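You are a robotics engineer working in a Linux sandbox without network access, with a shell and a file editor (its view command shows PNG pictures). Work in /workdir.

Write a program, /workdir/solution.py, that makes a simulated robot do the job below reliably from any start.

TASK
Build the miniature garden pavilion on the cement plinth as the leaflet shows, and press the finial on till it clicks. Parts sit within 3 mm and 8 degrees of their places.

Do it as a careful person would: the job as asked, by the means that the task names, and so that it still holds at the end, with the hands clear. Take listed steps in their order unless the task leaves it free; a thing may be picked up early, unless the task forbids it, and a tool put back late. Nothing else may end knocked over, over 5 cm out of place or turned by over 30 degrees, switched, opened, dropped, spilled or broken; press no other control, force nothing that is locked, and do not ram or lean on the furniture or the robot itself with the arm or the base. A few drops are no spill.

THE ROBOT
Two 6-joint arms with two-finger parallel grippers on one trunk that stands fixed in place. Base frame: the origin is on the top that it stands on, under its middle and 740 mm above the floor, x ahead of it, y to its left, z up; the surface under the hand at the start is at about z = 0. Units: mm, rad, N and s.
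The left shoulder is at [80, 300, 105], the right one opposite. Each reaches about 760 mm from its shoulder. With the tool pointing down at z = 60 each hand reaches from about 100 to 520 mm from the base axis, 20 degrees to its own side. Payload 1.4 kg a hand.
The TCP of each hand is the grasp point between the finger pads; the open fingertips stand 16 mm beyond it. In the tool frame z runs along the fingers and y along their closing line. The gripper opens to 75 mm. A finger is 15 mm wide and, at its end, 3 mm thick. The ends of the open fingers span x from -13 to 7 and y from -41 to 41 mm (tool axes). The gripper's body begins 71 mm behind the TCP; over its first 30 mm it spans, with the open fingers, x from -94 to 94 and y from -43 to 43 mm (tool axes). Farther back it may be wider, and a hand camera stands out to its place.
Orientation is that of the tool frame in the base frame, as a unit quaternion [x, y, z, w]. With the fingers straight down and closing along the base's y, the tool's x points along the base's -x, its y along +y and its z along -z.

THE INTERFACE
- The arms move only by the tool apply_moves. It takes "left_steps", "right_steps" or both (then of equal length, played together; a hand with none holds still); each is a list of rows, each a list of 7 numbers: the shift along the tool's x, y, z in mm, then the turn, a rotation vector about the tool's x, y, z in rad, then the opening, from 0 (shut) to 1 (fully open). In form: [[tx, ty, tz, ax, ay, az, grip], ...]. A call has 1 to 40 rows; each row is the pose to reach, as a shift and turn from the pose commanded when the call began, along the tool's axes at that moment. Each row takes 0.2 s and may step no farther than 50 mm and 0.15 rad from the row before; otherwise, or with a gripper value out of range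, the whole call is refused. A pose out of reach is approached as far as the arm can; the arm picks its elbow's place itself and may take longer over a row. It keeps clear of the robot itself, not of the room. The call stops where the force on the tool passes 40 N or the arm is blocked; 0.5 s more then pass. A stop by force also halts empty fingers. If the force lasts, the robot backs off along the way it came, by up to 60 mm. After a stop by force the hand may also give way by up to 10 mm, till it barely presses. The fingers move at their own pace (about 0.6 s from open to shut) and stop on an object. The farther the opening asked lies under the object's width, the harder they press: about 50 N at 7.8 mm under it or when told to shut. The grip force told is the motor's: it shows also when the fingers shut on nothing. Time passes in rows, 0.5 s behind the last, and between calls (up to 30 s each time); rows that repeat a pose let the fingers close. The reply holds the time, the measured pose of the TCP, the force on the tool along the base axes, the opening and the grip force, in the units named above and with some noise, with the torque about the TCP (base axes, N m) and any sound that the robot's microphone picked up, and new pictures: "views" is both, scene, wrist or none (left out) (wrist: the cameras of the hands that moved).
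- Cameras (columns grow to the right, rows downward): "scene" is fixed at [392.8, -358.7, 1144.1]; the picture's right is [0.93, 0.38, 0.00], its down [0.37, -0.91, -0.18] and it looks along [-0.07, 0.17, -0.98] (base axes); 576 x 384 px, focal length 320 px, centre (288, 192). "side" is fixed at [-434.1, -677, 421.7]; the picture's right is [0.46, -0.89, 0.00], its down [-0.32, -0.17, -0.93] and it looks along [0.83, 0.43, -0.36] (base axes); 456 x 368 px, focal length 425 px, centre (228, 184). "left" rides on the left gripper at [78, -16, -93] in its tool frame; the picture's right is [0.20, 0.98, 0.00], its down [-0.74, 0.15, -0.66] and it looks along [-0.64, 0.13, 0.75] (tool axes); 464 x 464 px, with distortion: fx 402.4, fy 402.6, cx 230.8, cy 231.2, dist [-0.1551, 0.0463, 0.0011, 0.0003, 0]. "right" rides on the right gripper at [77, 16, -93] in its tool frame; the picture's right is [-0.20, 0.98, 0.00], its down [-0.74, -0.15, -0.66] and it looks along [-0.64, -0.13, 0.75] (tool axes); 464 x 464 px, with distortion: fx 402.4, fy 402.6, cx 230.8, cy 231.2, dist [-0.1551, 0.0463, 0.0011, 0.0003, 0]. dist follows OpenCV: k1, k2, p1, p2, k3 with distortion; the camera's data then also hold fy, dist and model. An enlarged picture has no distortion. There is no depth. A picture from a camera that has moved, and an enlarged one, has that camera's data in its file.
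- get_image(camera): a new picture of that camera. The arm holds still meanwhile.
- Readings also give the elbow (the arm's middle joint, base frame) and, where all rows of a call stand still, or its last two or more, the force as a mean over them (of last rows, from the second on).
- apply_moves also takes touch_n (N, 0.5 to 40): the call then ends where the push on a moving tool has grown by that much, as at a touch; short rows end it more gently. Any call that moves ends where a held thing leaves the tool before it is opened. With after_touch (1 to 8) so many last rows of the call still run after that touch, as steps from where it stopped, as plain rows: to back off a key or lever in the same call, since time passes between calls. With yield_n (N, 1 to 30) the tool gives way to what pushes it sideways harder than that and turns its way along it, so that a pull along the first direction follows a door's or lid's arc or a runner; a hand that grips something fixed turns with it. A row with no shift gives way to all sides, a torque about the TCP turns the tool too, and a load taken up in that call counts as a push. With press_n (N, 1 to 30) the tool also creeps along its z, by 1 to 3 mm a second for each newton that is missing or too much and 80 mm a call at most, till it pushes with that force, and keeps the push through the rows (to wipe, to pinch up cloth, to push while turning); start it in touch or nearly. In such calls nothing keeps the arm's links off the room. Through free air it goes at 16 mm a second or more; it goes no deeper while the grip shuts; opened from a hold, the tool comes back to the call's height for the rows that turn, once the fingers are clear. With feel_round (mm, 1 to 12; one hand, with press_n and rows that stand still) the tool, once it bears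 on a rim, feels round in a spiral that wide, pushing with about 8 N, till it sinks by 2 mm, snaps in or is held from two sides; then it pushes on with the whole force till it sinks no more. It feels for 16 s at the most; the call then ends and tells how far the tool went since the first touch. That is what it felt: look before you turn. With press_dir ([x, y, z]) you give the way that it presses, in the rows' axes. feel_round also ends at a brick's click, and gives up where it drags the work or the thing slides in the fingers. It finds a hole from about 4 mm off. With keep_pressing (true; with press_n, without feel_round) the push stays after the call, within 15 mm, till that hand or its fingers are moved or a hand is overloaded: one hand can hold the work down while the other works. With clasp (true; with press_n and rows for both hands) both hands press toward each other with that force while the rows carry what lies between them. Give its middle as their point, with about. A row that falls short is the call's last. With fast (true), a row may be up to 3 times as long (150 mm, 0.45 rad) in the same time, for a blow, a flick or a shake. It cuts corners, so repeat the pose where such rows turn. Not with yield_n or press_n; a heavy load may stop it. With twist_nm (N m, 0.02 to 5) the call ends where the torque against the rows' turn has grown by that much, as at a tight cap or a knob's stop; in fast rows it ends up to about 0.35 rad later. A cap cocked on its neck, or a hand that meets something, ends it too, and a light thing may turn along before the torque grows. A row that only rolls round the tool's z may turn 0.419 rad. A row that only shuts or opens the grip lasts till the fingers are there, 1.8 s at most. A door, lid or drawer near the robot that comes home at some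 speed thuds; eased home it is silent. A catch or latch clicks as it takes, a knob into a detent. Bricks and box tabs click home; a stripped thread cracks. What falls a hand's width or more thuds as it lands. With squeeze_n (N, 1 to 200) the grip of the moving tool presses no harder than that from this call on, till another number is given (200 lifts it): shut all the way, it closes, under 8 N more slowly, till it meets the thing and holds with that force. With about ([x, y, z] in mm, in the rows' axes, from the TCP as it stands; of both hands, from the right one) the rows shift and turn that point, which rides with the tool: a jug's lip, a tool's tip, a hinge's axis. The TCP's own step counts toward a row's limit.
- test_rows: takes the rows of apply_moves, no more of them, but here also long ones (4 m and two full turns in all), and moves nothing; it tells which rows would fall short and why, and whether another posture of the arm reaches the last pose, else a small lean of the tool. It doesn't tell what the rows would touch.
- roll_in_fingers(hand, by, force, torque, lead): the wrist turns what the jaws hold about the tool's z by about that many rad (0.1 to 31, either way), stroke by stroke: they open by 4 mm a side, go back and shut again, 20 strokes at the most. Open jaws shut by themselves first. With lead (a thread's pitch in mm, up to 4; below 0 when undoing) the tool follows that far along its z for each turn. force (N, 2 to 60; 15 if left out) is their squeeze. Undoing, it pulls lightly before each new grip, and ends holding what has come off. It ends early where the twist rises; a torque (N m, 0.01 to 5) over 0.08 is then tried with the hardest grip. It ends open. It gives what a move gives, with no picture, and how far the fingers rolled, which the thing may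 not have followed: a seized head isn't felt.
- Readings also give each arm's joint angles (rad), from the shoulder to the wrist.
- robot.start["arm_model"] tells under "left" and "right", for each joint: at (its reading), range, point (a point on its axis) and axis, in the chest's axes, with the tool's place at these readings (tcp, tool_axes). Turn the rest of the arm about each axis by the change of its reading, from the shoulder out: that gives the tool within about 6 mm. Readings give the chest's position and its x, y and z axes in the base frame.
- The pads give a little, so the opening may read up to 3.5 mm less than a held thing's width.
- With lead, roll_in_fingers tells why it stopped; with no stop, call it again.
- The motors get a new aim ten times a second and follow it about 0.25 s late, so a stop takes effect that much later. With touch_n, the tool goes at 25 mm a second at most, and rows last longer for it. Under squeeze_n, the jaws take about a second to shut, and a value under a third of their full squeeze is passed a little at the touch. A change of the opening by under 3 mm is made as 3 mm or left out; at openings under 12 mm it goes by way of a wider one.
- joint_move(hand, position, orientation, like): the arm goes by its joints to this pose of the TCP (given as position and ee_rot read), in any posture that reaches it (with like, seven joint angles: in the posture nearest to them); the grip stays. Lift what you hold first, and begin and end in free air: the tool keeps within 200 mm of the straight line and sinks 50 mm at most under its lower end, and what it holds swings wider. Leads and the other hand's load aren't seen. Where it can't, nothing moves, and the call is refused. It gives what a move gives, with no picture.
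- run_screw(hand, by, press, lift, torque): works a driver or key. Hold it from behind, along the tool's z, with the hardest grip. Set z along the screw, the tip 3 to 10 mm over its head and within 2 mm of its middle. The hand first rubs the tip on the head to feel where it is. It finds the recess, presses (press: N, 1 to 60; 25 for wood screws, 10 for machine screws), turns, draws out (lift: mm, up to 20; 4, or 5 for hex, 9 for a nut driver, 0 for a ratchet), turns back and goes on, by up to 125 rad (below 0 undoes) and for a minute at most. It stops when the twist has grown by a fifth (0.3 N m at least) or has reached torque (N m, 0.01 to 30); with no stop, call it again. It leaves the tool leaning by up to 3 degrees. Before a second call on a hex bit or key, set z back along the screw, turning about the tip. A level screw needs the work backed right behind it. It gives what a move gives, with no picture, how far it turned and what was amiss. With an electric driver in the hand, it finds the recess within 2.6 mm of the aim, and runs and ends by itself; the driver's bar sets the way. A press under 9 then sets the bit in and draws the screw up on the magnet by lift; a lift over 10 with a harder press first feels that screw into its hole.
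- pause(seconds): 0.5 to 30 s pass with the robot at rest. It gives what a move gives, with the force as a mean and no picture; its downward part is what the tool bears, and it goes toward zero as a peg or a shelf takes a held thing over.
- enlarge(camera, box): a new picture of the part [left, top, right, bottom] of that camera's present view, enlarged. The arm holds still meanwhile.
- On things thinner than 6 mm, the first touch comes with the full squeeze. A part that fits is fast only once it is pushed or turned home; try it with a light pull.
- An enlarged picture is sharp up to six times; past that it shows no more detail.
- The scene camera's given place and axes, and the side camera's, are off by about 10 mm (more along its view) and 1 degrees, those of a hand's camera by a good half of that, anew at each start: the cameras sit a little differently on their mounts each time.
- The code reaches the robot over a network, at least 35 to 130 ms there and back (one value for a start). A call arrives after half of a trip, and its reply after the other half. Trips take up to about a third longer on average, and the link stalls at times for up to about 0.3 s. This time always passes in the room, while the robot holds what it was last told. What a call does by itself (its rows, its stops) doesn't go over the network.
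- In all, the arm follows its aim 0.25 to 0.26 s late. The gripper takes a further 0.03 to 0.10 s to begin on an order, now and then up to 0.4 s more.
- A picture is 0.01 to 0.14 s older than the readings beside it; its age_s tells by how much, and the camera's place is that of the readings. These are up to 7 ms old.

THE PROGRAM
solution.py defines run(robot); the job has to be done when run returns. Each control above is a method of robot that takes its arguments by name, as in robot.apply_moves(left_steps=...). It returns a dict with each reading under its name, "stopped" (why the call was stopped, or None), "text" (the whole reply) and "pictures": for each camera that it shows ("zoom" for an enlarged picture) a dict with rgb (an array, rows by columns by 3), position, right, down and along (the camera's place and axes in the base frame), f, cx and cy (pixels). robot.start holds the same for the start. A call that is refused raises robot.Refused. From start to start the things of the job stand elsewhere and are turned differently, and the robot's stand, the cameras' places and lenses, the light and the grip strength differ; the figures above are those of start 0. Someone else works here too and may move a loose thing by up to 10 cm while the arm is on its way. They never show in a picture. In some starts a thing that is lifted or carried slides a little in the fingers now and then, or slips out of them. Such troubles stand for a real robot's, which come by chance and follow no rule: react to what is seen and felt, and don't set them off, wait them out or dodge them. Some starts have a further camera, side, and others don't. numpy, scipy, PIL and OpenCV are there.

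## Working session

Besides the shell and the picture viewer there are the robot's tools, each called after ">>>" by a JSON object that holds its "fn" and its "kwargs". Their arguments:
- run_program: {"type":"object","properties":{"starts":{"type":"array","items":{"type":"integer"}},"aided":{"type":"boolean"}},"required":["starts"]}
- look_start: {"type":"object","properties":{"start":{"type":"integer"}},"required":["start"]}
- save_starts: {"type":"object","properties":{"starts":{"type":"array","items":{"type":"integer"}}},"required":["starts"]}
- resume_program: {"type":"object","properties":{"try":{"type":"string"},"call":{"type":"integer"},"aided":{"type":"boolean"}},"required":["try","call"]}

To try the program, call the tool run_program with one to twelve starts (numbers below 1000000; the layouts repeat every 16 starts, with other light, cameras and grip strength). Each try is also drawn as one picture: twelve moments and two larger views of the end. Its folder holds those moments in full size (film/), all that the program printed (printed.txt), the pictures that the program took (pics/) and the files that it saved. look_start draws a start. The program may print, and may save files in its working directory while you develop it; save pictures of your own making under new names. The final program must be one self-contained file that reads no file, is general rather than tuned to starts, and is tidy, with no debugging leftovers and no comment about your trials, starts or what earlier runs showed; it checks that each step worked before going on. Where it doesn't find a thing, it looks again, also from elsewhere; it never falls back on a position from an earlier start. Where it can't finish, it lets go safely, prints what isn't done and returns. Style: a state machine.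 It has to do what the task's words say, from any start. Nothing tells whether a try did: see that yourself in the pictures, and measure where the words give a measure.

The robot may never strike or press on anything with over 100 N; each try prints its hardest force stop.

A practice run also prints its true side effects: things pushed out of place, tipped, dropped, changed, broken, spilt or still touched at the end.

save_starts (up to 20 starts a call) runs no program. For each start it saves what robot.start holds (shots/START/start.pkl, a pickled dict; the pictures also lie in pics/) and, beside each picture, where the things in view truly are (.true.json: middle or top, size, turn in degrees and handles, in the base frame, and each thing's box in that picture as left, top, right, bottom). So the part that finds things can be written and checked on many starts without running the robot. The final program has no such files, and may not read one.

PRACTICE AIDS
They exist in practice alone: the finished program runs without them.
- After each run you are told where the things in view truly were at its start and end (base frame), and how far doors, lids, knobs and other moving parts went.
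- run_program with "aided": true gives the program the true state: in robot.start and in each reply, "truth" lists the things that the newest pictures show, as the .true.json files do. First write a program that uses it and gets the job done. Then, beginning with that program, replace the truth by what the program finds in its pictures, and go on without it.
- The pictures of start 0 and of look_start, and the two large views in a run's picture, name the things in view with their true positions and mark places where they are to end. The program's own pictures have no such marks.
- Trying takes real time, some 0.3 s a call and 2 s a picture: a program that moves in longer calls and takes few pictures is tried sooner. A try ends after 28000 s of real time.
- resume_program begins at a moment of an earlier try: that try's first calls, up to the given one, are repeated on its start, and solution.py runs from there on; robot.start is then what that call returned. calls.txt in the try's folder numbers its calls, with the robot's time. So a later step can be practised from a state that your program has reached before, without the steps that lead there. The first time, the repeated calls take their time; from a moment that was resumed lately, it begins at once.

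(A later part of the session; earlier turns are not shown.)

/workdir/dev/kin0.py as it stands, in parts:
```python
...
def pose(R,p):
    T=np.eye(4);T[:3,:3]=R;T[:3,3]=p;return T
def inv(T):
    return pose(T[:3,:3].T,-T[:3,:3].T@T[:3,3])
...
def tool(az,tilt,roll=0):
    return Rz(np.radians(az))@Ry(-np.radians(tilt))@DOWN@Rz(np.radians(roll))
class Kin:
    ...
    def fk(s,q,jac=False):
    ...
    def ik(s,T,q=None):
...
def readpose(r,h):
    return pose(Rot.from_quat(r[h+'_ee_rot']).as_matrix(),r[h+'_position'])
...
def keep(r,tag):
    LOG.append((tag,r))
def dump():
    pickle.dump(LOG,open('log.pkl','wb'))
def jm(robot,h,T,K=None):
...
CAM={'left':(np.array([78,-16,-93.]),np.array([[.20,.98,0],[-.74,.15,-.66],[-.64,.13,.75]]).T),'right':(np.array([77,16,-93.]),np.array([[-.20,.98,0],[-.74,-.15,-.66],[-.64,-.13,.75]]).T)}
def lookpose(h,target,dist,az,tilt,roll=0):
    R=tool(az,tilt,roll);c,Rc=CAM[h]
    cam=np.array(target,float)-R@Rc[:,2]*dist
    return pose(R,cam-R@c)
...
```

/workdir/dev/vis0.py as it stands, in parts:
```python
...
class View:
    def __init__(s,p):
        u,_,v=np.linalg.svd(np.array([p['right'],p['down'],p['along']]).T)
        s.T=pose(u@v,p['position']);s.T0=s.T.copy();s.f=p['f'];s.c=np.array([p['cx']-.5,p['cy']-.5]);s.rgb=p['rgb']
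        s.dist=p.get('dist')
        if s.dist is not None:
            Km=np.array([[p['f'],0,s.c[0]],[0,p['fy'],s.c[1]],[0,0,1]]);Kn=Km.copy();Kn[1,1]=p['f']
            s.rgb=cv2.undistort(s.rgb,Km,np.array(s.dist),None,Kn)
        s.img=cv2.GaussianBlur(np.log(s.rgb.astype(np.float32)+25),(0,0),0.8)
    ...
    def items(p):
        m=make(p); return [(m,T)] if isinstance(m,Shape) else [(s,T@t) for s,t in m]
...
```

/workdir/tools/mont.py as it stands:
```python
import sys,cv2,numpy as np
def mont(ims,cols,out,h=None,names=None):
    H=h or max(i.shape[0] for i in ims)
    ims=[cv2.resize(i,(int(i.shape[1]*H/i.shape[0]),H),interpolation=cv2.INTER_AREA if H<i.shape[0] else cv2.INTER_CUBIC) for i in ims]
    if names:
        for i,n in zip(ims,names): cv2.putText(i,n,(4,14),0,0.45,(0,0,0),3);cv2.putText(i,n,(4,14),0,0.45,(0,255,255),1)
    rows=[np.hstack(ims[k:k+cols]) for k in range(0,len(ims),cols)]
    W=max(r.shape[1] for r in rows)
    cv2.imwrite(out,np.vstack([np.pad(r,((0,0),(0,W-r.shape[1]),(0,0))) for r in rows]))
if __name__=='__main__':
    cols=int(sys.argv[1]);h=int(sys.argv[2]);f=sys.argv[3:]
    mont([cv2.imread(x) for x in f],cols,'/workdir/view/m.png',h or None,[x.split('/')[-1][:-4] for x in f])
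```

View /workdir/view/m.png

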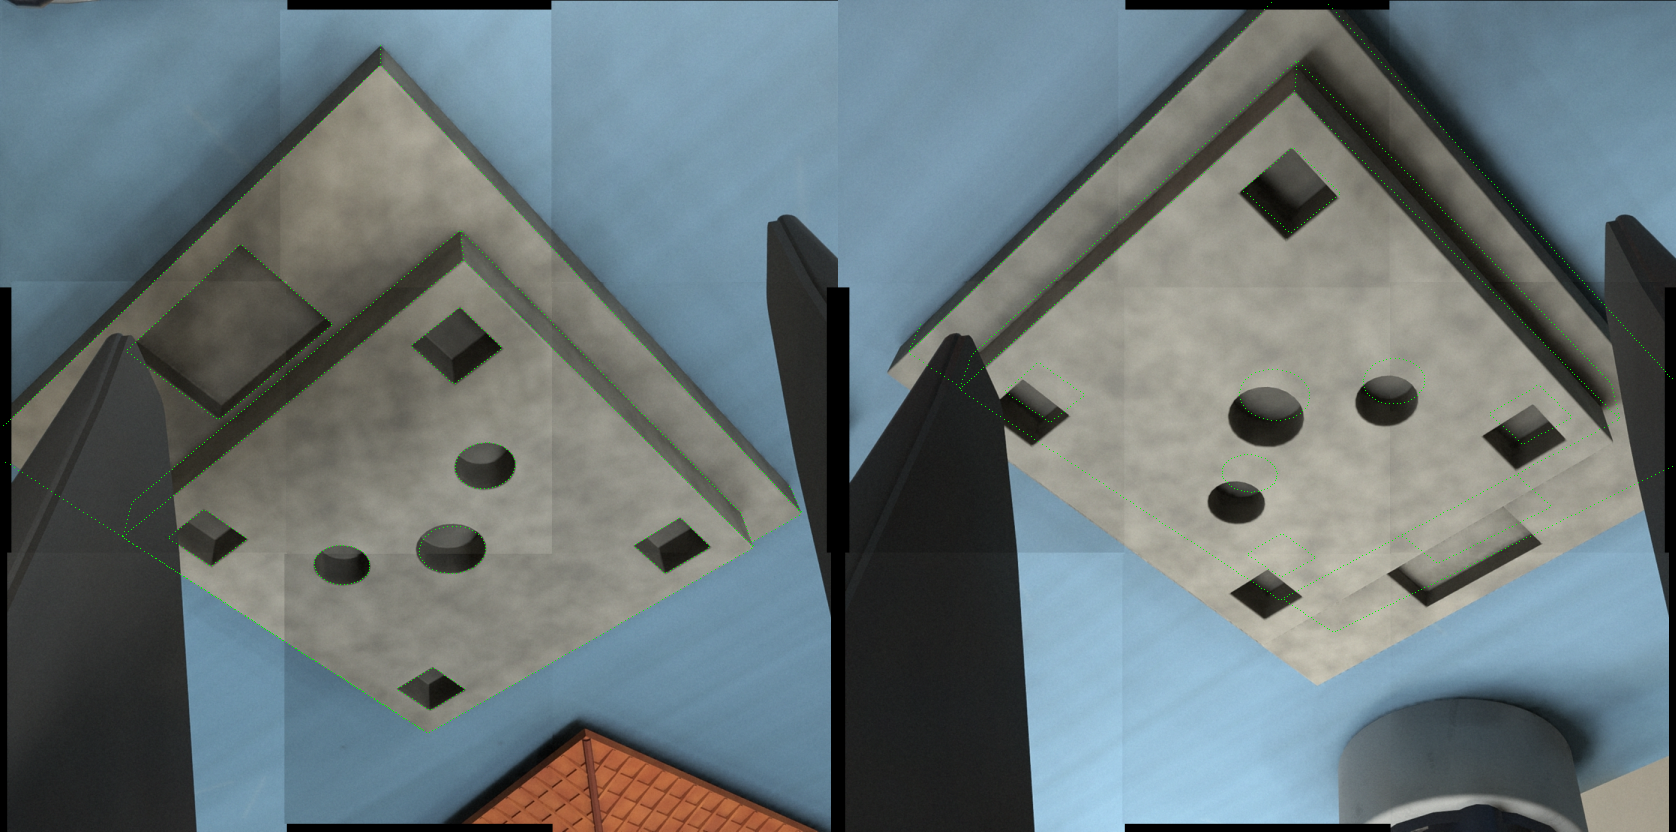

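```bash
cd /workdir; cat dev/kin0.py > solution.py; cat >> solution.py <<'E'
def slim(r): return {k:v for k,v in r.items() if k!='text'}
def run(robot):
    K={h:Kin(robot.start,h) for h in('left','right')}
    keep(slim(robot.start),'start')
    rng=np.random.default_rng(0)
    def shot(h,tag):
        r=robot.pause(seconds=1.0); keep(slim(r),tag+'_pose')
        r2=robot.enlarge(camera=h,box=[0,0,464,464]); keep(r2['pictures']['zoom'],tag)
        return r
    P=np.array([353,-99,20.])
    for h,az0 in(('right',35),('left',-54)):
        if h=='left':
            jm(robot,'right',pose(tool(-30,20),[330,-450,200]),K['right'])
        jm(robot,h,pose(tool(az0,25),[300,-150 if h=='right' else 50,200]),K[h])
        n=0
        while n<30:
            T=lookpose(h,P+rng.normal(0,15,3)*[1,1,0],rng.uniform(210,380),az0+rng.uniform(-70,70),rng.uniform(-10,25),rng.uniform(-110,110))
            q,e,m=K[h].ik(T)
            if e>.1 or m<.12 or T[2,3]<(85 if h=='right' else 125) or (T[:3,:3]@CAM[h][0]+T[:3,3])[2]<150: continue
            if jm(robot,h,T) is None: continue
            keep(T,f'{h}{n}_aim');shot(h,f'{h}{n}');n+=1
        if h=='right':
            T=lookpose(h,P,230,az0,5);jm(robot,h,T);keep(T,'micro_aim');shot(h,'micro0')
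            k=1
            for ax in range(3):
                for d in [2]*5+[-2]*10+[2]*5:
                    row=[0,0,0,0,0,0,1];row[ax]=d
                    robot.apply_moves(right_steps=[row],views='none')
                    r=shot(h,f'micro{k}');k+=1
    dump()
E
```

```text
(no output)
```

>>> {"fn": "run_program", "kwargs": {"starts": [13]}}

```text
start 13: the program ran to its end; ended at 333 s after 366 calls; force stops 0; side effects: none; picture: runs/006_start13/film.png
truly, at the start (base frame, mm): cement plinth middle [353.0, -99.0, 15.0], turned -101.0 degrees; step block middle [202.0, -372.0, 10.0], turned 133.0 degrees; miniature table middle [200.0, -219.0, 19.0], turned 52.0 degrees; drum stool middle [537.0, -457.0, 13.0], turned -172.0 degrees; grooved post middle [174.0, 230.0, 56.0], turned -76.0 degrees; grooved post middle [188.0, 171.0, 56.0], turned -76.0 degrees; grooved post middle [202.0, 113.0, 56.0], turned -76.0 degrees; grooved post middle [216.0, 55.0, 56.0], turned -76.0 degrees; low railing middle [231.0, 207.0, 22.0], turned -76.0 degrees; low railing middle [257.0, 101.0, 22.0], turned -76.0 degrees; lattice screen middle [284.0, 164.0, 41.0], turned -76.0 degrees; beam frame middle [443.0, 134.0, 6.0], turned -59.0 degrees; large roof middle [414.0, -315.0, 32.0], turned -88.0 degrees; small roof middle [295.0, -464.0, 25.0], turned -80.0 degrees; finial middle [541.0, -253.0, 7.0], turned -136.0 degrees; parts holder middle [239.0, 153.0, 9.0], turned -76.0 degrees
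truly, at the end (base frame, mm): cement plinth middle [353.0, -99.0, 15.0], turned -101.0 degrees; step block middle [202.0, -372.0, 10.0], turned 133.0 degrees; miniature table middle [200.0, -219.0, 19.0], turned 52.0 degrees; drum stool middle [537.0, -457.0, 13.0], turned -172.0 degrees; grooved post middle [174.0, 230.0, 56.0], turned -76.0 degrees; grooved post middle [188.0, 171.0, 56.0], turned -76.0 degrees; grooved post middle [202.0, 113.0, 56.0], turned -76.0 degrees; grooved post middle [216.0, 55.0, 56.0], turned -76.0 degrees; low railing middle [231.0, 207.0, 22.0], turned -76.0 degrees; low railing middle [257.0, 101.0, 22.0], turned -76.0 degrees; lattice screen middle [284.0, 164.0, 41.0], turned -76.0 degrees; beam frame middle [443.0, 134.0, 6.0], turned -59.0 degrees; large roof middle [414.0, -315.0, 32.0], turned -88.0 degrees; small roof middle [295.0, -464.0, 25.0], turned -80.0 degrees; parts holder middle [239.0, 153.0, 9.0], turned -76.0 degrees
69 3.49] F [0.2, -1.0, 1.4] None
left t 262.6 aim [426.5  91.  162.6] err [ 9.2 -4.5  8.4] [-0.97 -4.25 -1.43] F [-3.2, 1.3, 0.0] None
left t 265.6 aim [279.7  54.7 165.2] err [ 6.9 -6.3 -2.2] [-1.17 -0.22 -6.14] F [1.7, -2.1, 2.1] None
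left t 268.4 aim [220.7  92.3 155. ] err [-3.7  5.3  2.7] [ 1.26  1.49 -2.97] F [-0.1, -0.5, 1.4] None
left t 271.2 aim [282.   15.  133.8] err [-0.1 -1.8 -3.1] [-1.65  0.06  1.92] F [-1.2, 3.5, -2.3] None
left t 274.0 aim [207.1  22.5 168.5] err [ 8.9 -2.   2.9] [-0.62 -2.1  -5.16] F [0.8, -1.9, 2.0] None
left t 277.0 aim [ 275.5 -168.1  128.1] err [-3.9 16.  -6.3] [ 2.93 -1.67 -5.24] F [-2.7, 4.1, -2.7] None
left t 280.3 aim [271.   25.  127.6] err [-3.3 -8.5 -2.3] [-0.99  1.56  5.31] F [0.8, -3.1, 0.2] None
left t 283.1 aim [280.6  43.3 134. ] err [-10.6  -2.1  -6.5] [-1.42  4.42  3.3 ] F [1.5, -2.1, 1.3] None
left t 286.1 aim [411.6  73.3 164.3] err [-5.1 13.2 -6.4] [1.5  1.56 6.6 ] F [-1.5, 1.7, -1.1] None
left t 289.3 aim [268.2 -52.2 125. ] err [ 6.5  3.4 -0.3] [-1.53 -2.96 -5.44] F [-2.9, 3.7, -1.1] None
left t 292.2 aim [184.8 -52.5 129.9] err [-8.8  7.7 -0.7] [ 2.6   2.59 -4.65] F [1.3, -1.8, 0.5] None
left t 295.0 aim [231.2  18.8 161.5] err [ 5.8 -7.5  1.7] [-1.92 -2.67  6.05] F [-0.9, 3.6, -1.5] None
left t 298.2 aim [426.  123.3 163.4] err [-2.4  5.7  1.7] [ 0.72 -0.22  5.9 ] F [-3.5, 1.8, -2.1] None
left t 301.4 aim [203.5 -22.3 132.5] err [-1.8  3.7 -3.4] [ 2.08  1.76 -5.89] F [2.0, -2.3, 0.3] None
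left t 304.0 aim [243.6 -24.1 159.3] err [10.8  0.1  1.6] [ 0.   -4.28  1.56] F [-0.5, 3.2, -1.5] None
left t 306.7 aim [196.3 -48.6 162. ] err [-1.  10.6 -3.6] [ 3.   -0.06 -3.14] F [0.9, -1.6, 2.3] None
left t 309.5 aim [ 204.4 -139.6  177.9] err [-2.9 -2.3  3.6] [-1.84 -0.38 -4.49] F [-1.4, 3.6, -2.0] None
left t 312.5 aim [222.6 -34.5 132. ] err [-3.6  4.9 -3.1] [2.31 2.2  4.54] F [1.7, -1.8, 1.1] None
left t 315.4 aim [309.2   7.2 128.9] err [11.2 -0.9 -3.2] [ 1.31 -2.53  5.82] F [-2.8, 2.2, -2.0] None
left t 318.4 aim [156.5 -85.4 155.6] err [-7.1  6.4 -3.1] [ 2.04  1.11 -6.68] F [2.2, -2.8, 1.5] None
left t 321.6 aim [ 200.4 -157.8  157.8] err [-0.9 -2.9  2.6] [-1.45 -1.13 -1.73] F [-1.7, 2.1, -2.0] None
left t 325.0 aim [392.3   8.2 127.2] err [ 2.  -0.1 12.9] [-2.02 -2.21  5.56] F [-0.6, -0.2, 1.2] None
left t 328.1 aim [232.3  46.9 131.7] err [-3.2  4.5 -1.4] [ 3.44  2.24 -4.95] F [0.2, -1.5, 1.2] None
left t 331.4 aim [210.8 -76.7 161.4] err [ 0.5 12.4 -5.4] [ 2.26 -3.97 -5.11] F [-2.3, 2.5, -1.4] None
```

```bash
mkdir -p /workdir/src; cd /workdir/src; cat > 10_geometry.py <<'E'
import cv2
import numpy as np
from scipy.spatial import ConvexHull
from scipy.spatial.transform import Rotation

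# ----------------------------------------------------------------------------
# Poses: 4x4 matrices, mm and rad. A small change of pose is (shift, turn).
# ----------------------------------------------------------------------------

X, Y, Z = np.eye(3)
DEG = np.pi / 180


def turn(vector):
    return cv2.Rodrigues(np.asarray(vector, float))[0]


def turn_vector(R):
    return Rotation.from_matrix(R).as_rotvec()


def nearest_rotation(M):
    u, _, vt = np.linalg.svd(M)
    return u @ vt


def pose(R=None, p=(0, 0, 0)):
    T = np.eye(4)
    if R is not None:
        T[:3, :3] = R
    T[:3, 3] = p
    return T


def flat_pose(x, y, z=0.0, yaw=0.0):
    return pose(turn(Z * yaw), (x, y, z))


def inverse(T):
    return pose(T[:3, :3].T, -T[:3, :3].T @ T[:3, 3])


def carry(T, points):
    return np.asarray(points, float) @ T[:3, :3].T + T[:3, 3]


def nudge(T, change):
    return T @ pose(turn(change[3:]), change[:3])


def gap(A, B):
    """The change, along A's axes, that takes A to B."""
    D = inverse(A) @ B
    return np.r_[D[:3, 3], turn_vector(D[:3, :3])]


def shifted(T, by):
    return pose(T[:3, :3], T[:3, 3] + by)


def yaw_of(T):
    return np.arctan2(T[1, 0] - T[0, 1], T[0, 0] + T[1, 1])


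def lean_of(T):
    return np.arccos(np.clip(T[2, 2], -1, 1))


def length(v):
    return float(np.linalg.norm(v))


def unit(v):
    return np.asarray(v, float) / max(length(v), 1e-9)


def adjoint(T):
    A = np.zeros((6, 6))
    A[:3, :3] = A[3:, 3:] = T[:3, :3]
    A[:3, 3:] = np.cross(T[:3, 3], T[:3, :3].T).T
    return A


def spread(shift, degrees):
    """Standard deviations of a pose; each argument is one number or three."""
    return np.r_[np.ones(3) * shift, np.ones(3) * degrees * DEG]

E
cat > 20_shape.py <<'E'

# ----------------------------------------------------------------------------
# Shapes: convex solids that hide things, and the edges that a camera sees.
# ----------------------------------------------------------------------------

def rectangle(width, depth, x=0.0, y=0.0):
    return np.array([[-1, -1], [1, -1], [1, 1], [-1, 1]]) * [width / 2, depth / 2] + [x, y]


def circle(radius, x=0.0, y=0.0, n=24):
    a = np.arange(n) * 2 * np.pi / n
    return np.c_[x + radius * np.cos(a), y + radius * np.sin(a)]


def at_height(outline, z):
    return np.c_[outline, np.full(len(outline), float(z))]


class Shape:
    def __init__(self, colour=None):
        self.colour = colour
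        self.corners, self.lines, self.flanks = [], [], []
        self._planes = None

    def solid(self, corners):
        self.corners.append(np.array(corners, float))
        return self

    def loop(self, points):
        self.lines += list(zip(points, np.roll(points, -1, 0)))
        return self

    def rim(self, outline, z):
        return self.loop(at_height(outline, z))

    def loft(self, low, z0, high, z1, foot=True, top=True, sides=True):
        A, B = at_height(low, z0), at_height(high, z1)
        for ring in [A] * foot + [B] * top:
            self.loop(ring)
        self.lines += list(zip(A, B)) * sides
        return self.solid(np.vstack([A, B]))

    def block(self, outline, z0, z1, **edges):
        return self.loft(outline, z0, outline, z1, **edges)

    def lathe(self, profile, rims=None):
        """A body turned about z, from (radius, height) pairs; rims: the pairs that show as circles."""
        for (r0, z0), (r1, z1) in zip(profile, profile[1:]):
            if z1 > z0:
                self.loft(circle(r0, n=16), z0, circle(r1, n=16), z1, False, False, False)
                self.flanks.append((r0, z0, r1, z1))
        for k in range(len(profile)) if rims is None else rims:
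            self.rim(circle(profile[k][0], n=32), profile[k][1])
        return self

    @property
    def planes(self):
        """All solids' face planes, and where each solid's planes begin."""
        if self._planes is None:
            faces = [ConvexHull(c).equations for c in self.corners]
            faces = [f[np.unique(f.round(3), axis=0, return_index=True)[1]] for f in faces]
            self._planes = np.vstack(faces), np.cumsum([0] + [len(f) for f in faces[:-1]])
        return self._planes

    def edges(self, eye):
        """The fixed edges, and the outlines of round flanks as seen from eye."""
        lines = list(self.lines)
        away, bearing = max(np.hypot(*eye[:2]), 1e-6), np.arctan2(eye[1], eye[0])
        for r0, z0, r1, z1 in self.flanks:
            cosine = (r0 + (r1 - r0) / (z1 - z0) * (eye[2] - z0)) / away
            for side in (-1, 1) if abs(cosine) < 1 else ():
                a = bearing + side * np.arccos(cosine)
                lines.append(([r0 * np.cos(a), r0 * np.sin(a), z0], [r1 * np.cos(a), r1 * np.sin(a), z1]))
        return np.array(lines, float).reshape(-1, 2, 3)

    def hides(self, points, eye, grow=-0.12):
        planes, first = self.planes
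        out = points @ planes[:, :3].T + planes[:, 3] - grow
        rate = (eye - points) @ planes[:, :3].T + 1e-12
        cross = -out / rate
        enter = np.maximum.reduceat(np.where(rate < 0, cross, 0), first, axis=1)
        leave = np.minimum.reduceat(np.where(rate > 0, cross, 1), first, axis=1)
        return (np.maximum(enter, 0) < np.minimum(leave, 1)).any(1)

    def distance(self, points):
        """A lower bound of each point's distance from the shape; below 0 inside."""
        planes, first = self.planes
        return np.maximum.reduceat(points @ planes[:, :3].T + planes[:, 3], first, axis=1).min(1)

E
cat > 30_vision.py <<'E'

# ----------------------------------------------------------------------------
# Vision: shapes are fitted to the edges in pictures. Cameras and bodies are
# frames with a pose; ties say what is known of those poses beforehand.
# ----------------------------------------------------------------------------

class Frame:
    def __init__(self, T, shape=None, name=""):
        self.T, self.shape, self.name = T, shape, name


class Tie:
    """Frame b is expected at pose T from frame a (None: the room), with a spread along b's axes."""

    def __init__(self, a, b, sigma, T=None):
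        self.a, self.b = a, b
        self.T = inverse(self.origin()) @ b.T if T is None else T
        self.weight = np.diag(1 / sigma) if sigma.ndim == 1 else np.linalg.inv(np.linalg.cholesky(sigma))

    def origin(self):
        return np.eye(4) if self.a is None else self.a.T

    def strain(self):
        return self.weight @ gap(self.origin() @ self.T, self.b.T)


class View:
    """A picture without distortion, taken from the frame camera."""

    def __init__(self, picture, camera=None):
        axes = nearest_rotation(np.array([picture[k] for k in ("right", "down", "along")], float).T)
        self.told = pose(axes, picture["position"])
        self.camera = camera or Frame(self.told.copy())
        self.f, self.centre = picture["f"], np.array([picture["cx"], picture["cy"]]) - 0.5
        self.rgb = np.ascontiguousarray(picture["rgb"])
        self.size = np.array(self.rgb.shape[1::-1])
        self.image = cv2.GaussianBlur(np.log(self.rgb.astype(np.float32) + 25), (0, 0), 0.8)
        self.grain = float(np.median(np.linalg.norm(self.image[2::3, ::3] - self.image[:-2:3, ::3], axis=2))) / 2
        self._coarse = {}

    def project(self, points):
        Q = carry(inverse(self.camera.T), points)
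        return Q[..., :2] / np.maximum(Q[..., 2:], 1.0) * self.f + self.centre

    def ray(self, pixel):
        return unit(self.camera.T[:3, :3] @ np.r_[(np.asarray(pixel) - self.centre) / self.f, 1])

    def ground(self, pixel, z):
        ray, eye = self.ray(pixel), self.camera.T[:3, 3]
        return eye + ray * (z - eye[2]) / ray[2]

    def contains(self, pixels, border=4):
        return ((pixels > border) & (pixels < self.size - 1 - border)).all(-1)

    def edge_offsets(self, pixels, normals, reach):
        """For each pixel: how far along its normal edges of the same direction lie, and how sure each is."""
        steps = np.arange(-reach - 2, reach + 3)
        along = normals[:, ::-1] * [1, -1]
        strips = []
        for side in (-2, 0, 2):
            at = (pixels[:, None] + normals[:, None] * steps[:, None] + side * along[:, None]).astype(np.float32)
            strips.append(cv2.remap(self.image, at[..., 0], at[..., 1], cv2.INTER_LINEAR, borderMode=cv2.BORDER_REPLICATE))
        mean = sum(strips) / 3
        across = np.linalg.norm(mean[:, 2:] - mean[:, :-2], axis=2) / 2
        lengthwise = np.linalg.norm(strips[2] - strips[0], axis=2)[:, 2:-2] / 4
        a, b, c = across[:, :-2], across[:, 1:-1], across[:, 2:]
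        floor = 0.005 + 1.2 * self.grain
        peak = (b >= a) & (b > c) & (b > floor) & (lengthwise < 0.5 * b + self.grain)
        offsets = steps[2:-2] + np.clip(0.5 * (a - c) / np.minimum(a - 2 * b + c, -1e-9), -1, 1)
        return offsets, np.where(peak, np.minimum(np.sqrt(b / (5 * floor)), 1), 0)

    def coarse_edges(self, shrink):
        """Smooth maps of the edges in 12 directions, on a grid that is shrink pixels wide."""
        if shrink not in self._coarse:
            small = cv2.resize(self.image, None, fx=1 / shrink, fy=1 / shrink, interpolation=cv2.INTER_AREA)
            gx, gy = cv2.Sobel(small, cv2.CV_32F, 1, 0) / 8, cv2.Sobel(small, cv2.CV_32F, 0, 1) / 8
            maps = []
            for a in np.arange(12) * np.pi / 12:
                across = np.linalg.norm(gx * np.cos(a) + gy * np.sin(a), axis=2)
                along = np.linalg.norm(gy * np.cos(a) - gx * np.sin(a), axis=2)
                edge = np.sqrt(np.clip((across - 1.5 * along - 0.5 * self.grain) / 0.08, 0, 1))
                maps.append(cv2.GaussianBlur(edge, (0, 0), 0.8) - 0.7 * cv2.GaussianBlur(edge, (0, 0), 4))
            self._coarse[shrink] = np.array(maps, np.float32)
        return self._coarse[shrink]


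class Sight:
    """A body in a view, with the other bodies that may hide it."""

    def __init__(self, view, body, others=(), slack=0.0):
        self.view, self.body, self.slack = view, body, slack
        self.others = [o for o in others if o is not body]
        self.points = np.zeros((0, 3))
        self.offsets = None

    def sample(self, step=5.0):
        """Spreads points over the edges that show."""
        view, T = self.view, self.body.T
        eye = carry(inverse(T), view.camera.T[:3, 3])
        lines = self.body.shape.edges(eye)
        lines = lines[(carry(inverse(view.camera.T) @ T, lines)[..., 2] > 15).all(1)]
        ends = view.project(carry(T, lines))
        span = np.linalg.norm(ends[:, 1] - ends[:, 0], axis=1) + 1e-9
        marks = np.r_[0, np.cumsum(np.minimum(span, 1500))]
        at = np.arange(step / 2, marks[-1], step)
        line = np.searchsorted(marks, at) - 1
        share = (at - marks[line]) / np.diff(marks)[line]
        points = lines[line, 0] + (lines[line, 1] - lines[line, 0]) * share[:, None]
        normals = ((ends[:, 1] - ends[:, 0]) / span[:, None])[line, ::-1] * [-1, 1]
        keep = np.flatnonzero(view.contains(view.project(carry(T, points))))
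        keep = keep[~self.body.shape.hides(points[keep], eye)]
        for other in self.others:
            into = inverse(other.T)
            keep = keep[~other.shape.hides(carry(into @ T, points[keep]), carry(into, view.camera.T[:3, 3]),
                                           getattr(other, "halo", -0.12))]
        self.points, self.normals = points[keep], normals[keep]
        self.offsets = None

    def pixels(self):
        return self.view.project(carry(self.body.T, self.points))

    def measure(self, reach):
        self.sample()
        if len(self.points):
            self.start = self.pixels()
            self.offsets, self.sureness = self.view.edge_offsets(self.start, self.normals, reach)

    def misses(self, width):
        """How far each point is from the edge that suits it best, and that edge's weight."""
        left = self.offsets - ((self.pixels() - self.start) * self.normals).sum(1)[:, None]
        weight = self.sureness / (1 + (left / width) ** 2) ** 2
        rows, best = np.arange(len(left)), weight.argmax(1)
        return left[rows, best], weight[rows, best]

    def rates(self, directions):
        """How the points move along these picture directions as the body and the camera change."""
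        to_camera = inverse(self.view.camera.T) @ self.body.T
        Q = carry(to_camera, self.points)
        g = np.c_[directions, -(directions * Q[:, :2]).sum(1) / Q[:, 2]] * self.view.f / Q[:, 2:]
        local = g @ to_camera[:3, :3]
        return [(self.body, np.c_[local, np.cross(self.points, local)]),
                (self.view.camera, -np.c_[g, np.cross(Q, g)])]

    def support(self):
        """The share of the edges that the picture bears out, and how many points that rests on."""
        self.measure(3)
        if self.offsets is None:
            return 0.0, 0
        return float(self.misses(1.6)[1].mean()), len(self.points)


class Fit:
    """Moves the tied frames till the sights agree with their pictures."""
    EDGE_NOISE = 1.5

    def __init__(self, ties, sights=()):
        self.ties, self.sights = list(ties), list(sights)
        self.frames = list({id(t.b): t.b for t in self.ties}.values())

    def _rows(self, rates):
        J = np.zeros((len(rates[0][1]), 6 * len(self.frames)))
        for frame, block in rates:
            for k, free in enumerate(self.frames):
                if free is frame:
                    J[:, 6 * k:6 * k + 6] += block
        return J

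    def _system(self, sights, width):
        H, g = 0, 0
        for tie in self.ties:
            J = self._rows([(tie.b, tie.weight), (tie.a, -tie.weight @ adjoint(inverse(tie.b.T) @ tie.origin()))])
            H, g = H + J.T @ J, g - J.T @ tie.strain()
        for sight in sights:
            if sight.offsets is not None:
                miss, weight = sight.misses(width)
                J = self._rows(sight.rates(sight.normals))
                weighted = J.T * weight / max(self.EDGE_NOISE, width) ** 2
                H, g = H + weighted @ J, g + weighted @ miss
        return H, g

    def _move(self, change):
        for frame, part in zip(self.frames, change.reshape(-1, 6)):
            frame.T = nudge(frame.T, part)

    def state(self):
        return [frame.T for frame in self.frames]

    def restore(self, state):
        for frame, T in zip(self.frames, state):
            frame.T = T

    def strain(self):
        return sum(length(tie.strain()) ** 2 for tie in self.ties)

    def refine(self, widths=(2.5, 1.2), renew=None):
        for width in widths:
            for sight in renew or self.sights:
                sight.measure(int(2.5 * width) + 1)
            for _ in range(4):
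                self._move(np.linalg.solve(*self._system(self.sights, width)))

    def covariance(self, frame, seen_from=None):
        C = np.linalg.inv(self._system(self.sights, 1.2)[0])
        rates = [(frame, np.eye(6))]
        if seen_from is not None:
            rates.append((seen_from, -adjoint(inverse(frame.T) @ seen_from.T)))
        J = self._rows(rates)
        return J @ C @ J.T

    def guesses(self, sight, count=6, draws=120):
        """The likeliest changes of the frames that lay the sight's edges on edges of its picture."""
        sight.sample(7.0)
        if len(sight.points) < 8:
            return []
        keep = np.linspace(0, len(sight.points) - 1, min(len(sight.points), 220)).astype(int)
        sight.points, sight.normals = sight.points[keep], sight.normals[keep]
        pixels = sight.pixels()
        H = self._system([s for s in self.sights if s is not sight], 1.2)[0]
        C = np.linalg.inv(H)
        J = np.stack([self._rows(sight.rates(np.tile(d, (len(keep), 1)))) for d in np.eye(2)], 1)
        slide = J.mean(0)
        S = slide @ C @ slide.T + np.eye(2)
        gain = C @ slide.T @ np.linalg.inv(S)
        shrink = 3 if np.ptp(pixels, axis=0).max() > 130 else 2
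        reach = np.minimum(np.ceil(3 * np.sqrt(np.diag(S)) / shrink), 50).astype(int) + 1
        grid = np.stack(np.meshgrid(*[np.arange(-r, r + 1) for r in reach]), -1)
        unlikely = 0.004 * np.einsum("...i,ij,...j", grid * shrink, np.linalg.inv(S), grid * shrink)
        margin = reach.max() + 1
        maps = np.pad(sight.view.coarse_edges(shrink), ((0, 0), (margin, margin), (margin, margin)))
        windows = np.lib.stride_tricks.sliding_window_view(maps, grid.shape[:2], axis=(1, 2))
        layer = np.round(np.arctan2(sight.normals[:, 1], sight.normals[:, 0]) * 12 / np.pi).astype(int) % 12
        random, root = np.random.default_rng(0), np.linalg.cholesky(C)
        found = [(-np.inf, np.zeros(len(C)))]
        for k in range(draws):
            later = k > draws // 2
            around = sorted(found, key=lambda f: -f[0])[k % 5][1] if later else 0
            change = around + root @ random.normal(size=len(C)) * (0.4 if later else 1.1) * (k > 0)
            change -= gain @ slide @ change
            cells = np.round((pixels + J @ change + 0.5) / shrink - 0.5).astype(int) + margin - reach
            cells = np.clip(cells, 0, np.array(windows.shape[2:0:-1]) - 1)
            score = windows[layer, cells[:, 1], cells[:, 0]].mean(0) - unlikely
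            best = np.unravel_index(score.argmax(), score.shape)
            found.append((score[best], change + gain @ (grid[best] * shrink)))
        chosen = []
        for _, change in sorted(found, key=lambda f: -f[0]):
            if all(np.sqrt(((J @ (change - other)) ** 2).sum(1).mean()) > 3 for other in chosen):
                chosen.append(change)
                if len(chosen) == count:
                    break
        return chosen

    def search(self, sight, **effort):
        """Adds the sight, finds it from afar and returns the share of its edges that is borne out."""
        if sight not in self.sights:
            self.sights.append(sight)
        start, best = self.state(), (-np.inf, self.state())
        for change in self.guesses(sight, **effort):
            self._move(change)
            self.refine((4.0, 2.2, 1.2), [sight])
            share, count = sight.support()
            merit = share * min(count / 12, 1) - 0.003 * self.strain()
            if merit > best[0]:
                best = merit, self.state()
            self.restore(start)
        self.restore(best[1])
        self.refine((1.2,))
        return sight.support()[0]

E
cat > ../dev/core.py <<'E'
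import glob,sys,pickle,json,time
sys.path.insert(0,'/workdir/tools')
from mont import mont
for _f in sorted(glob.glob('/workdir/src/[0-9]*.py')):
    exec(compile(open(_f).read(),_f,'exec'))
def draw(sights,scale=1,view=None):
    v=view or sights[0].view
    im=cv2.resize(v.rgb[:,:,::-1].copy(),None,fx=scale,fy=scale,interpolation=cv2.INTER_AREA if scale<1 else cv2.INTER_CUBIC)
    for s in sights:
        s=Sight(s.view,s.body,s.others);s.sample(3/scale)
        for p in ((s.pixels()+.5)*scale-.5): im[int(np.clip(round(p[1]),0,im.shape[0]-1)),int(np.clip(round(p[0]),0,im.shape[1]-1))]=(0,255,0)
    return im
E
cat > ../dev/a_arm.py <<'E'
from core import *
L=dict(pickle.load(open('/workdir/runs/006_start13/log.pkl','rb')))
s=Shape().block(rectangle(164,194,0,-15),0,14.5,foot=False).block(rectangle(136,136),14.5,30)
for x in(-1,1):
    for y in(-1,1): s.rim(rectangle(17,17,x*50,y*50),30)
    s.rim(circle(8.6,x*29,-14),30)
s.rim(circle(10.6,0,4),30).rim(rectangle(47.6,33.2,0,-87.2),14.5)
pl=Frame(flat_pose(353,-99,0,-101*DEG)@flat_pose(0,15),s)
out={};ims=[]
t0=time.time()
for k in [f'right{i}' for i in range(30)]+[f'left{i}' for i in range(30)]+[f'micro{i}' for i in range(61)]:
    v=View(L[k]);si=Sight(v,pl)
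    F=Fit([Tie(None,v.camera,spread(7,2.5))])
    sc=F.search(si)
    out[k]=(v.told,v.camera.T,sc,np.sqrt(np.diag(F.covariance(v.camera))))
    D=v.camera.T@inverse(v.told)
    if k[0]!='m' and int(k[-1])%5==0: print(k,round(sc,2),len(si.points),(v.camera.T[:3,3]-v.told[:3,3]).round(1),(turn_vector(D[:3,:3])/DEG).round(1),out[k][3][:3].round(2),round(v.grain,4))
    if k[0]!='m': ims.append((sc,draw([si])))
print(time.time()-t0, v.f, v.centre, np.array([o[2] for o in out.values()]).round(2)[:62])
pickle.dump(out,open('arm13.pkl','wb'))
ims.sort(key=lambda x:x[0]);mont([i for _,i in ims[:3]],3,'/workdir/view/m.png')
E
cd ../dev; export OMP_NUM_THREADS=1; python3 a_arm.py
```

```text
right0 0.73 394 [ 7.2 -4.7 10.2] [-1.8  1.4  1.1] [1.3  1.09 0.43] 0.0091
right5 0.75 366 [-1.7 -8.7  3.8] [-2.9  0.4  0.9] [1.02 0.99 0.76] 0.0105
right10 0.77 376 [-1.8 -4.4  0.6] [-3.8 -0.2  0.8] [1.06 0.64 0.49] 0.0102
right15 0.78 362 [ 5.  -6.6  8.7] [-1.8  1.4  0.7] [1.47 1.15 0.52] 0.0095
right20 0.76 422 [ 2.5 -7.8 10.2] [-2.3  0.7  1. ] [1.18 1.01 0.51] 0.0094
right25 0.76 401 [-1.7 -6.9  3.6] [-3.4  0.   0.7] [0.99 0.83 0.54] 0.0108
left0 0.78 324 [ 0.4 -3.2 -5. ] [ 0.8 -0.4 -0.6] [1.35 1.09 1.03] 0.0126
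left5 0.81 355 [-0.4 -4.  -4. ] [ 0.7 -0.6 -0.4] [1.12 1.1  0.59] 0.0114
left10 0.81 371 [ 1.3 -1.3 -7.2] [ 0.6 -0.3 -0.4] [1.22 1.15 0.73] 0.0127
left15 0.73 529 [ 0.4 -1.5 -7.9] [ 0.5 -0.4 -0.6] [0.81 0.6  0.28] 0.0112
left20 0.81 438 [ 0.6 -1.7 -7.3] [ 0.6 -0.4 -0.4] [1.05 0.88 0.42] 0.0117
left25 0.78 332 [ 0.3 -2.  -8.3] [ 0.9 -0.1 -0.6] [1.3  1.21 0.81] 0.0119
27.386614561080933 363.4 [230.3 231.3] [0.73 0.76 0.76 0.73 0.81 0.75 0.69 0.63 0.75 0.7  0.77 0.78 0.76 0.61
 0.69 0.78 0.73 0.73 0.73 0.72 0.76 0.73 0.8  0.69 0.68 0.76 0.7  0.75
 0.82 0.79 0.78 0.75 0.69 0.82 0.78 0.81 0.83 0.78 0.77 0.79 0.81 0.69
 0.77 0.84 0.82 0.73 0.78 0.87 0.83 0.77 0.81 0.85 0.72 0.83 0.72 0.78
 0.67 0.77 0.78 0.87 0.67 0.67]
```

View /workdir/view/m.png

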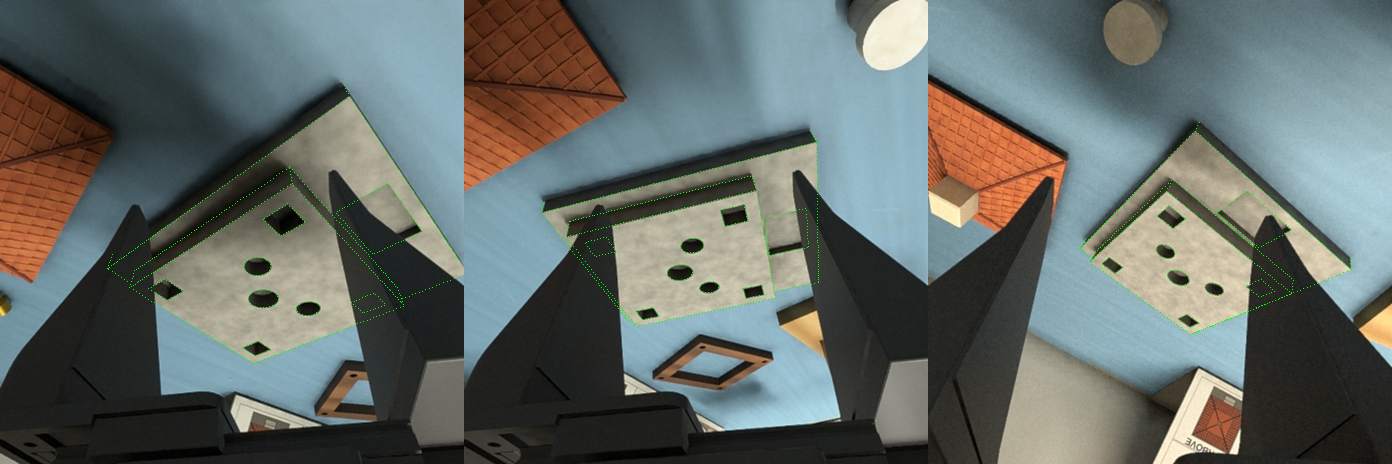

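```bash
cd /workdir/dev; cat > a_arm2.py <<'E'
from core import *
import kin0
from scipy.optimize import least_squares
np.set_printoptions(linewidth=200,suppress=True,precision=2)
L=dict(pickle.load(open('/workdir/runs/006_start13/log.pkl','rb')))
O=pickle.load(open('arm13.pkl','rb'))
JJ=[0,1,3,4,5,6]
for h in('right','left'):
    K=kin0.Kin(L['start'],h)
    keys=[f'{h}{i}' for i in range(30)]
    Q=np.array([np.array(L[k+'_pose'][h+'_joint angles'])[JJ] for k in keys])
    RT=[kin0.readpose(L[k+'_pose'],h) for k in keys]
    Ms=[inverse(r)@O[k][0] for r,k in zip(RT,keys)]
    M0=pose(nearest_rotation(sum(m[:3,:3] for m in Ms)),np.mean([m[:3,3] for m in Ms],0))
    print(h,'mount',M0[:3,3],np.std([gap(M0,m) for m in Ms],0)*[1,1,1,57,57,57]); print(M0[:3,:3].round(4).tolist())
    print('fk vs told',np.std([gap(K.fk(q)@M0,O[k][0]) for q,k in zip(Q,keys)],0)*[1,1,1,57,57,57])
    QA=np.array([K.ik(L[k+'_aim'],q)[0] for k,q in zip(keys,Q)])
    print('q-aim deg',((Q-QA)/DEG).mean(0),((Q-QA)/DEG).std(0),np.abs((Q-QA)/DEG).max(0))
    SG=np.sign(Q-np.vstack([Q[:1]*0,Q[:-1]]))
    def grav(q):
        T,Jm,P=K.fk(q,True);A=Jm[3:].T
        com=[P[1],(P[1]+P[2])/2,(P[2]+P[3])/2,P[4],P[5],(P[5]+T[:3,3])/2];m=[0,1.2,.9,.4,.4,.7]
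        return np.array([sum(A[i]@np.cross(com[j]-P[i],[0,0,-9.81*m[j]]) for j in range(i,6))/1000 for i in range(6)])
    G=np.array([grav(q) for q in Q]);print('grav',G.mean(0),G.std(0))
    names=['off','mount','base','grav','back','scale']
    def res(x,use):
        p={n:x[6*i:6*i+6]*(n in use) for i,n in enumerate(names)};out=[]
        for q,k,g,sg in zip(Q,keys,G,SG):
            qq=q+(p['off']+p['grav']*g+p['back']*sg+p['scale']*(q-Q.mean(0)))*DEG
            sc=np.array([1,1,1,DEG,DEG,DEG])
            T=nudge(flat_pose(353,-99),p['base']*sc)@flat_pose(-353,99)@O[k][0]@inverse(K.fk(q)@M0)@K.fk(qq)@nudge(M0,p['mount']*sc)
            # error at the plinth
            C=pose(T[:3,:3],carry(T,[0,0,250]));Cc=O[k][1]@inverse(T)@C
            out.append(gap(C,Cc)/sc*[1,1,1,3,3,3])
        return np.r_[np.ravel(out),x*np.r_[[.1]*6,[.1]*3,[.6]*3,[1,1,3,5,5,1],[.3]*18]]
    for use in (['mount'],['off','mount','base'],['off','mount','base','grav'],['off','mount','base','grav','back'],names):
        r=least_squares(res,np.zeros(36),args=(use,));e=r.fun[:180].reshape(-1,6)
        print(use,e.std(0)/[1,1,1,3,3,3])
        if len(use) in(3,5):
            for i,n in enumerate(names):
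                if n in use: print('    ',n,r.x[6*i:6*i+6])
h='right';K=kin0.Kin(L['start'],h)
T0=kin0.readpose(L['micro0_pose'],h);C0=O['micro0'][1];t0=O['micro0'][0];M0=inverse(T0)@t0
for i in range(1,41):
    k=f'micro{i}';T=kin0.readpose(L[k+'_pose'],h)
    print(i,gap(T0,T)*[1,1,1,57,57,57],gap(C0@inverse(M0),O[k][1]@inverse(M0))*[1,1,1,57,57,57],(np.array(L[k+'_pose']['right_joint angles'])-L['micro0_pose']['right_joint angles'])[JJ]/DEG) if i<21 else 0
E
python3 a_arm2.py
```

```text
right mount [ 77.87  16.9  -94.1 ] [0.66 0.49 0.54 0.06 0.06 0.05]
[[-0.202, -0.7394, -0.6423], [0.9794, -0.1529, -0.1321], [-0.0005, -0.6557, 0.755]]
fk vs told [0.52 0.54 0.49 0.06 0.08 0.08]
q-aim deg [ 0.07 -0.18  0.18 -0.06  0.11  0.11] [0.28 0.56 0.92 0.5  0.69 0.51] [0.52 1.01 1.4  0.84 1.   0.87]
grav [ 0.    4.37  5.14  0.35 -0.02  0.  ] [0.   1.53 0.17 0.18 0.11 0.02]
['mount'] [4.84 5.9  4.32 1.56 1.28 1.39]
['off', 'mount', 'base'] [1.01 0.77 0.78 0.13 0.17 0.14]
     off [-0.73  0.21  0.06  2.04  0.92 -1.27]
     mount [-0.82 -0.63 -8.34 -0.44 -0.14 -0.14]
     base [ 5.81  3.94 -0.04 -0.51 -0.22  0.5 ]
['off', 'mount', 'base', 'grav'] [0.9  0.74 0.72 0.19 0.17 0.13]
['off', 'mount', 'base', 'grav', 'back'] [0.74 0.68 0.77 0.19 0.15 0.1 ]
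     off [-0.77  1.34 -0.92  2.    0.9  -1.45]
     mount [-1.03 -0.69 -7.67 -0.57 -0.12 -0.11]
     base [ 3.47  2.33 -0.01 -0.54 -0.17  0.37]
     grav [-0.   -0.13  0.09  0.05 -0.76  0.52]
     back [-0.16  0.04  0.05 -0.04 -0.1  -0.06]
['off', 'mount', 'base', 'grav', 'back', 'scale'] [0.63 0.55 0.86 0.18 0.16 0.11]
left mount [ 77.77 -15.64 -93.87] [0.36 0.45 0.29 0.08 0.06 0.04]
[[0.2041, -0.7384, -0.6427], [0.9789, 0.1548, 0.1331], [0.0012, -0.6563, 0.7545]]
fk vs told [0.4  0.5  0.54 0.07 0.05 0.06]
q-aim deg [ 0.02 -0.15  0.2  -0.05  0.08  0.04] [0.18 0.92 0.9  0.8  0.69 0.69] [0.37 1.28 1.37 1.08 1.01 0.92]
grav [ 0.    7.51  5.33  0.57  0.02 -0.  ] [0.   1.44 0.21 0.21 0.13 0.04]
['mount'] [1.11 0.94 0.77 0.43 0.24 0.23]
['off', 'mount', 'base'] [0.67 0.58 0.51 0.12 0.12 0.12]
     off [-0.13  0.13  0.79 -0.71 -0.1  -0.86]
     mount [-0.1  -1.57  2.66  0.14  0.08  0.11]
     base [ 0.17 -0.28 -0.    0.39 -0.32  0.23]
['off', 'mount', 'base', 'grav'] [0.65 0.58 0.51 0.1  0.12 0.11]
['off', 'mount', 'base', 'grav', 'back'] [0.55 0.45 0.39 0.08 0.1  0.09]
     off [-0.08  0.19  0.29 -0.35 -0.05 -0.88]
     mount [-0.1  -2.57  3.38  0.18  0.09  0.12]
     base [ 0.04 -0.11  0.    0.28 -0.31  0.27]
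     grav [-0.    0.01 -0.01  0.19  0.26 -0.23]
     back [-0.1  -0.02  0.02 -0.03 -0.11 -0.11]
['off', 'mount', 'base', 'grav', 'back', 'scale'] [0.52 0.44 0.39 0.08 0.11 0.09]
1 [ 2.16 -0.27  0.64 -0.03  0.11  0.  ] [ 1.93  0.05  0.64  0.02  0.14 -0.03] [ 0.   -0.34  0.52 -0.06  0.    0.  ]
2 [3.93 0.12 0.11 0.   0.   0.  ] [ 3.58  0.06  0.21  0.    0.06 -0.05] [ 0.   -0.74  0.8  -0.17  0.    0.  ]
3 [ 5.83  0.04  0.57 -0.03  0.11  0.  ] [ 5.76  0.12  0.96  0.03  0.13 -0.08] [ 0.   -1.15  1.55 -0.34  0.    0.  ]
4 [ 7.76 -0.18  0.02  0.    0.    0.  ] [ 7.44  0.15  0.32  0.03  0.04 -0.1 ] [ 0.06 -1.55  1.95 -0.34  0.    0.  ]
5 [ 9.61 -0.03  0.18 -0.04  0.11 -0.11] [ 9.38  0.15  0.64  0.02  0.08 -0.13] [ 0.06 -1.95  2.35 -0.34  0.    0.  ]
6 [ 9.65 -0.25  0.27 -0.04  0.11 -0.11] [ 9.43  0.2   0.62  0.04  0.08 -0.14] [ 0.   -1.95  2.41 -0.34  0.    0.  ]
7 [ 9.54 -0.09  0.38 -0.04  0.11 -0.11] [ 9.35  0.24  0.6   0.04  0.04 -0.16] [ 0.06 -1.95  2.41 -0.46  0.    0.  ]
8 [ 9.29 -0.26  0.3  -0.    0.   -0.11] [ 9.19  0.27  0.39  0.05  0.03 -0.17] [ 0.06 -1.83  2.35 -0.46  0.    0.  ]
9 [ 7.83  0.02 -0.59  0.06 -0.22 -0.11] [ 7.66  0.29 -0.66  0.03 -0.28 -0.19] [ 0.06 -1.83  2.01 -0.46  0.    0.  ]
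10 [ 5.24 -0.21 -1.8   0.05 -0.58 -0.11] [ 5.27  0.31 -2.01  0.03 -0.71 -0.21] [ 0.   -1.72  1.55 -0.46  0.   -0.11]
11 [ 4.14 -0.64 -0.92  0.02 -0.47 -0.11] [ 4.23  0.28 -1.3   0.05 -0.57 -0.3 ] [ 0.   -1.43  1.32 -0.46  0.   -0.23]
12 [ 1.91 -0.08 -1.25 -0.03 -0.72 -0.26] [ 1.82  0.36 -1.69  0.06 -0.75 -0.31] [ 0.06 -1.03  0.8  -0.46  0.   -0.23]
13 [-1.3  -0.04 -1.81  0.04 -0.94 -0.26] [-1.37  0.48 -2.13  0.08 -0.97 -0.3 ] [ 0.   -0.63  0.11 -0.46  0.11 -0.23]
14 [-4.57  0.07 -2.36 -0.07 -0.97 -0.36] [-4.63  0.55 -2.77  0.1  -1.07 -0.35] [ 0.    0.06 -0.8  -0.29  0.11 -0.34]
15 [-6.33  0.05 -1.63  0.04 -0.94 -0.37] [-6.46  0.56 -2.16  0.08 -1.   -0.38] [ 0.    0.46 -1.2  -0.29  0.11 -0.34]
16 [-6.53  0.16 -1.81  0.04 -0.94 -0.37] [-6.64  0.58 -2.3   0.1  -1.   -0.39] [ 0.06  0.46 -1.2  -0.29  0.11 -0.34]
17 [-6.53  0.3  -2.11  0.07 -1.05 -0.26] [-6.64  0.57 -2.27  0.08 -1.01 -0.4 ] [ 0.06  0.46 -1.2  -0.29  0.11 -0.23]
18 [-6.23  0.39 -2.23  0.07 -1.04 -0.37] [-6.44  0.62 -2.13  0.1  -0.97 -0.41] [ 0.06  0.46 -1.2  -0.17  0.11 -0.23]
19 [-3.91  0.38 -0.2   0.15 -0.54 -0.37] [-4.03  0.6  -0.41  0.11 -0.49 -0.46] [ 0.06  0.46 -0.69 -0.17  0.11 -0.23]
20 [-1.88  0.36  0.95  0.13 -0.07 -0.37] [-2.24  0.59  0.85  0.1  -0.15 -0.48] [ 0.17  0.4  -0.4  -0.17  0.11 -0.23]
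```

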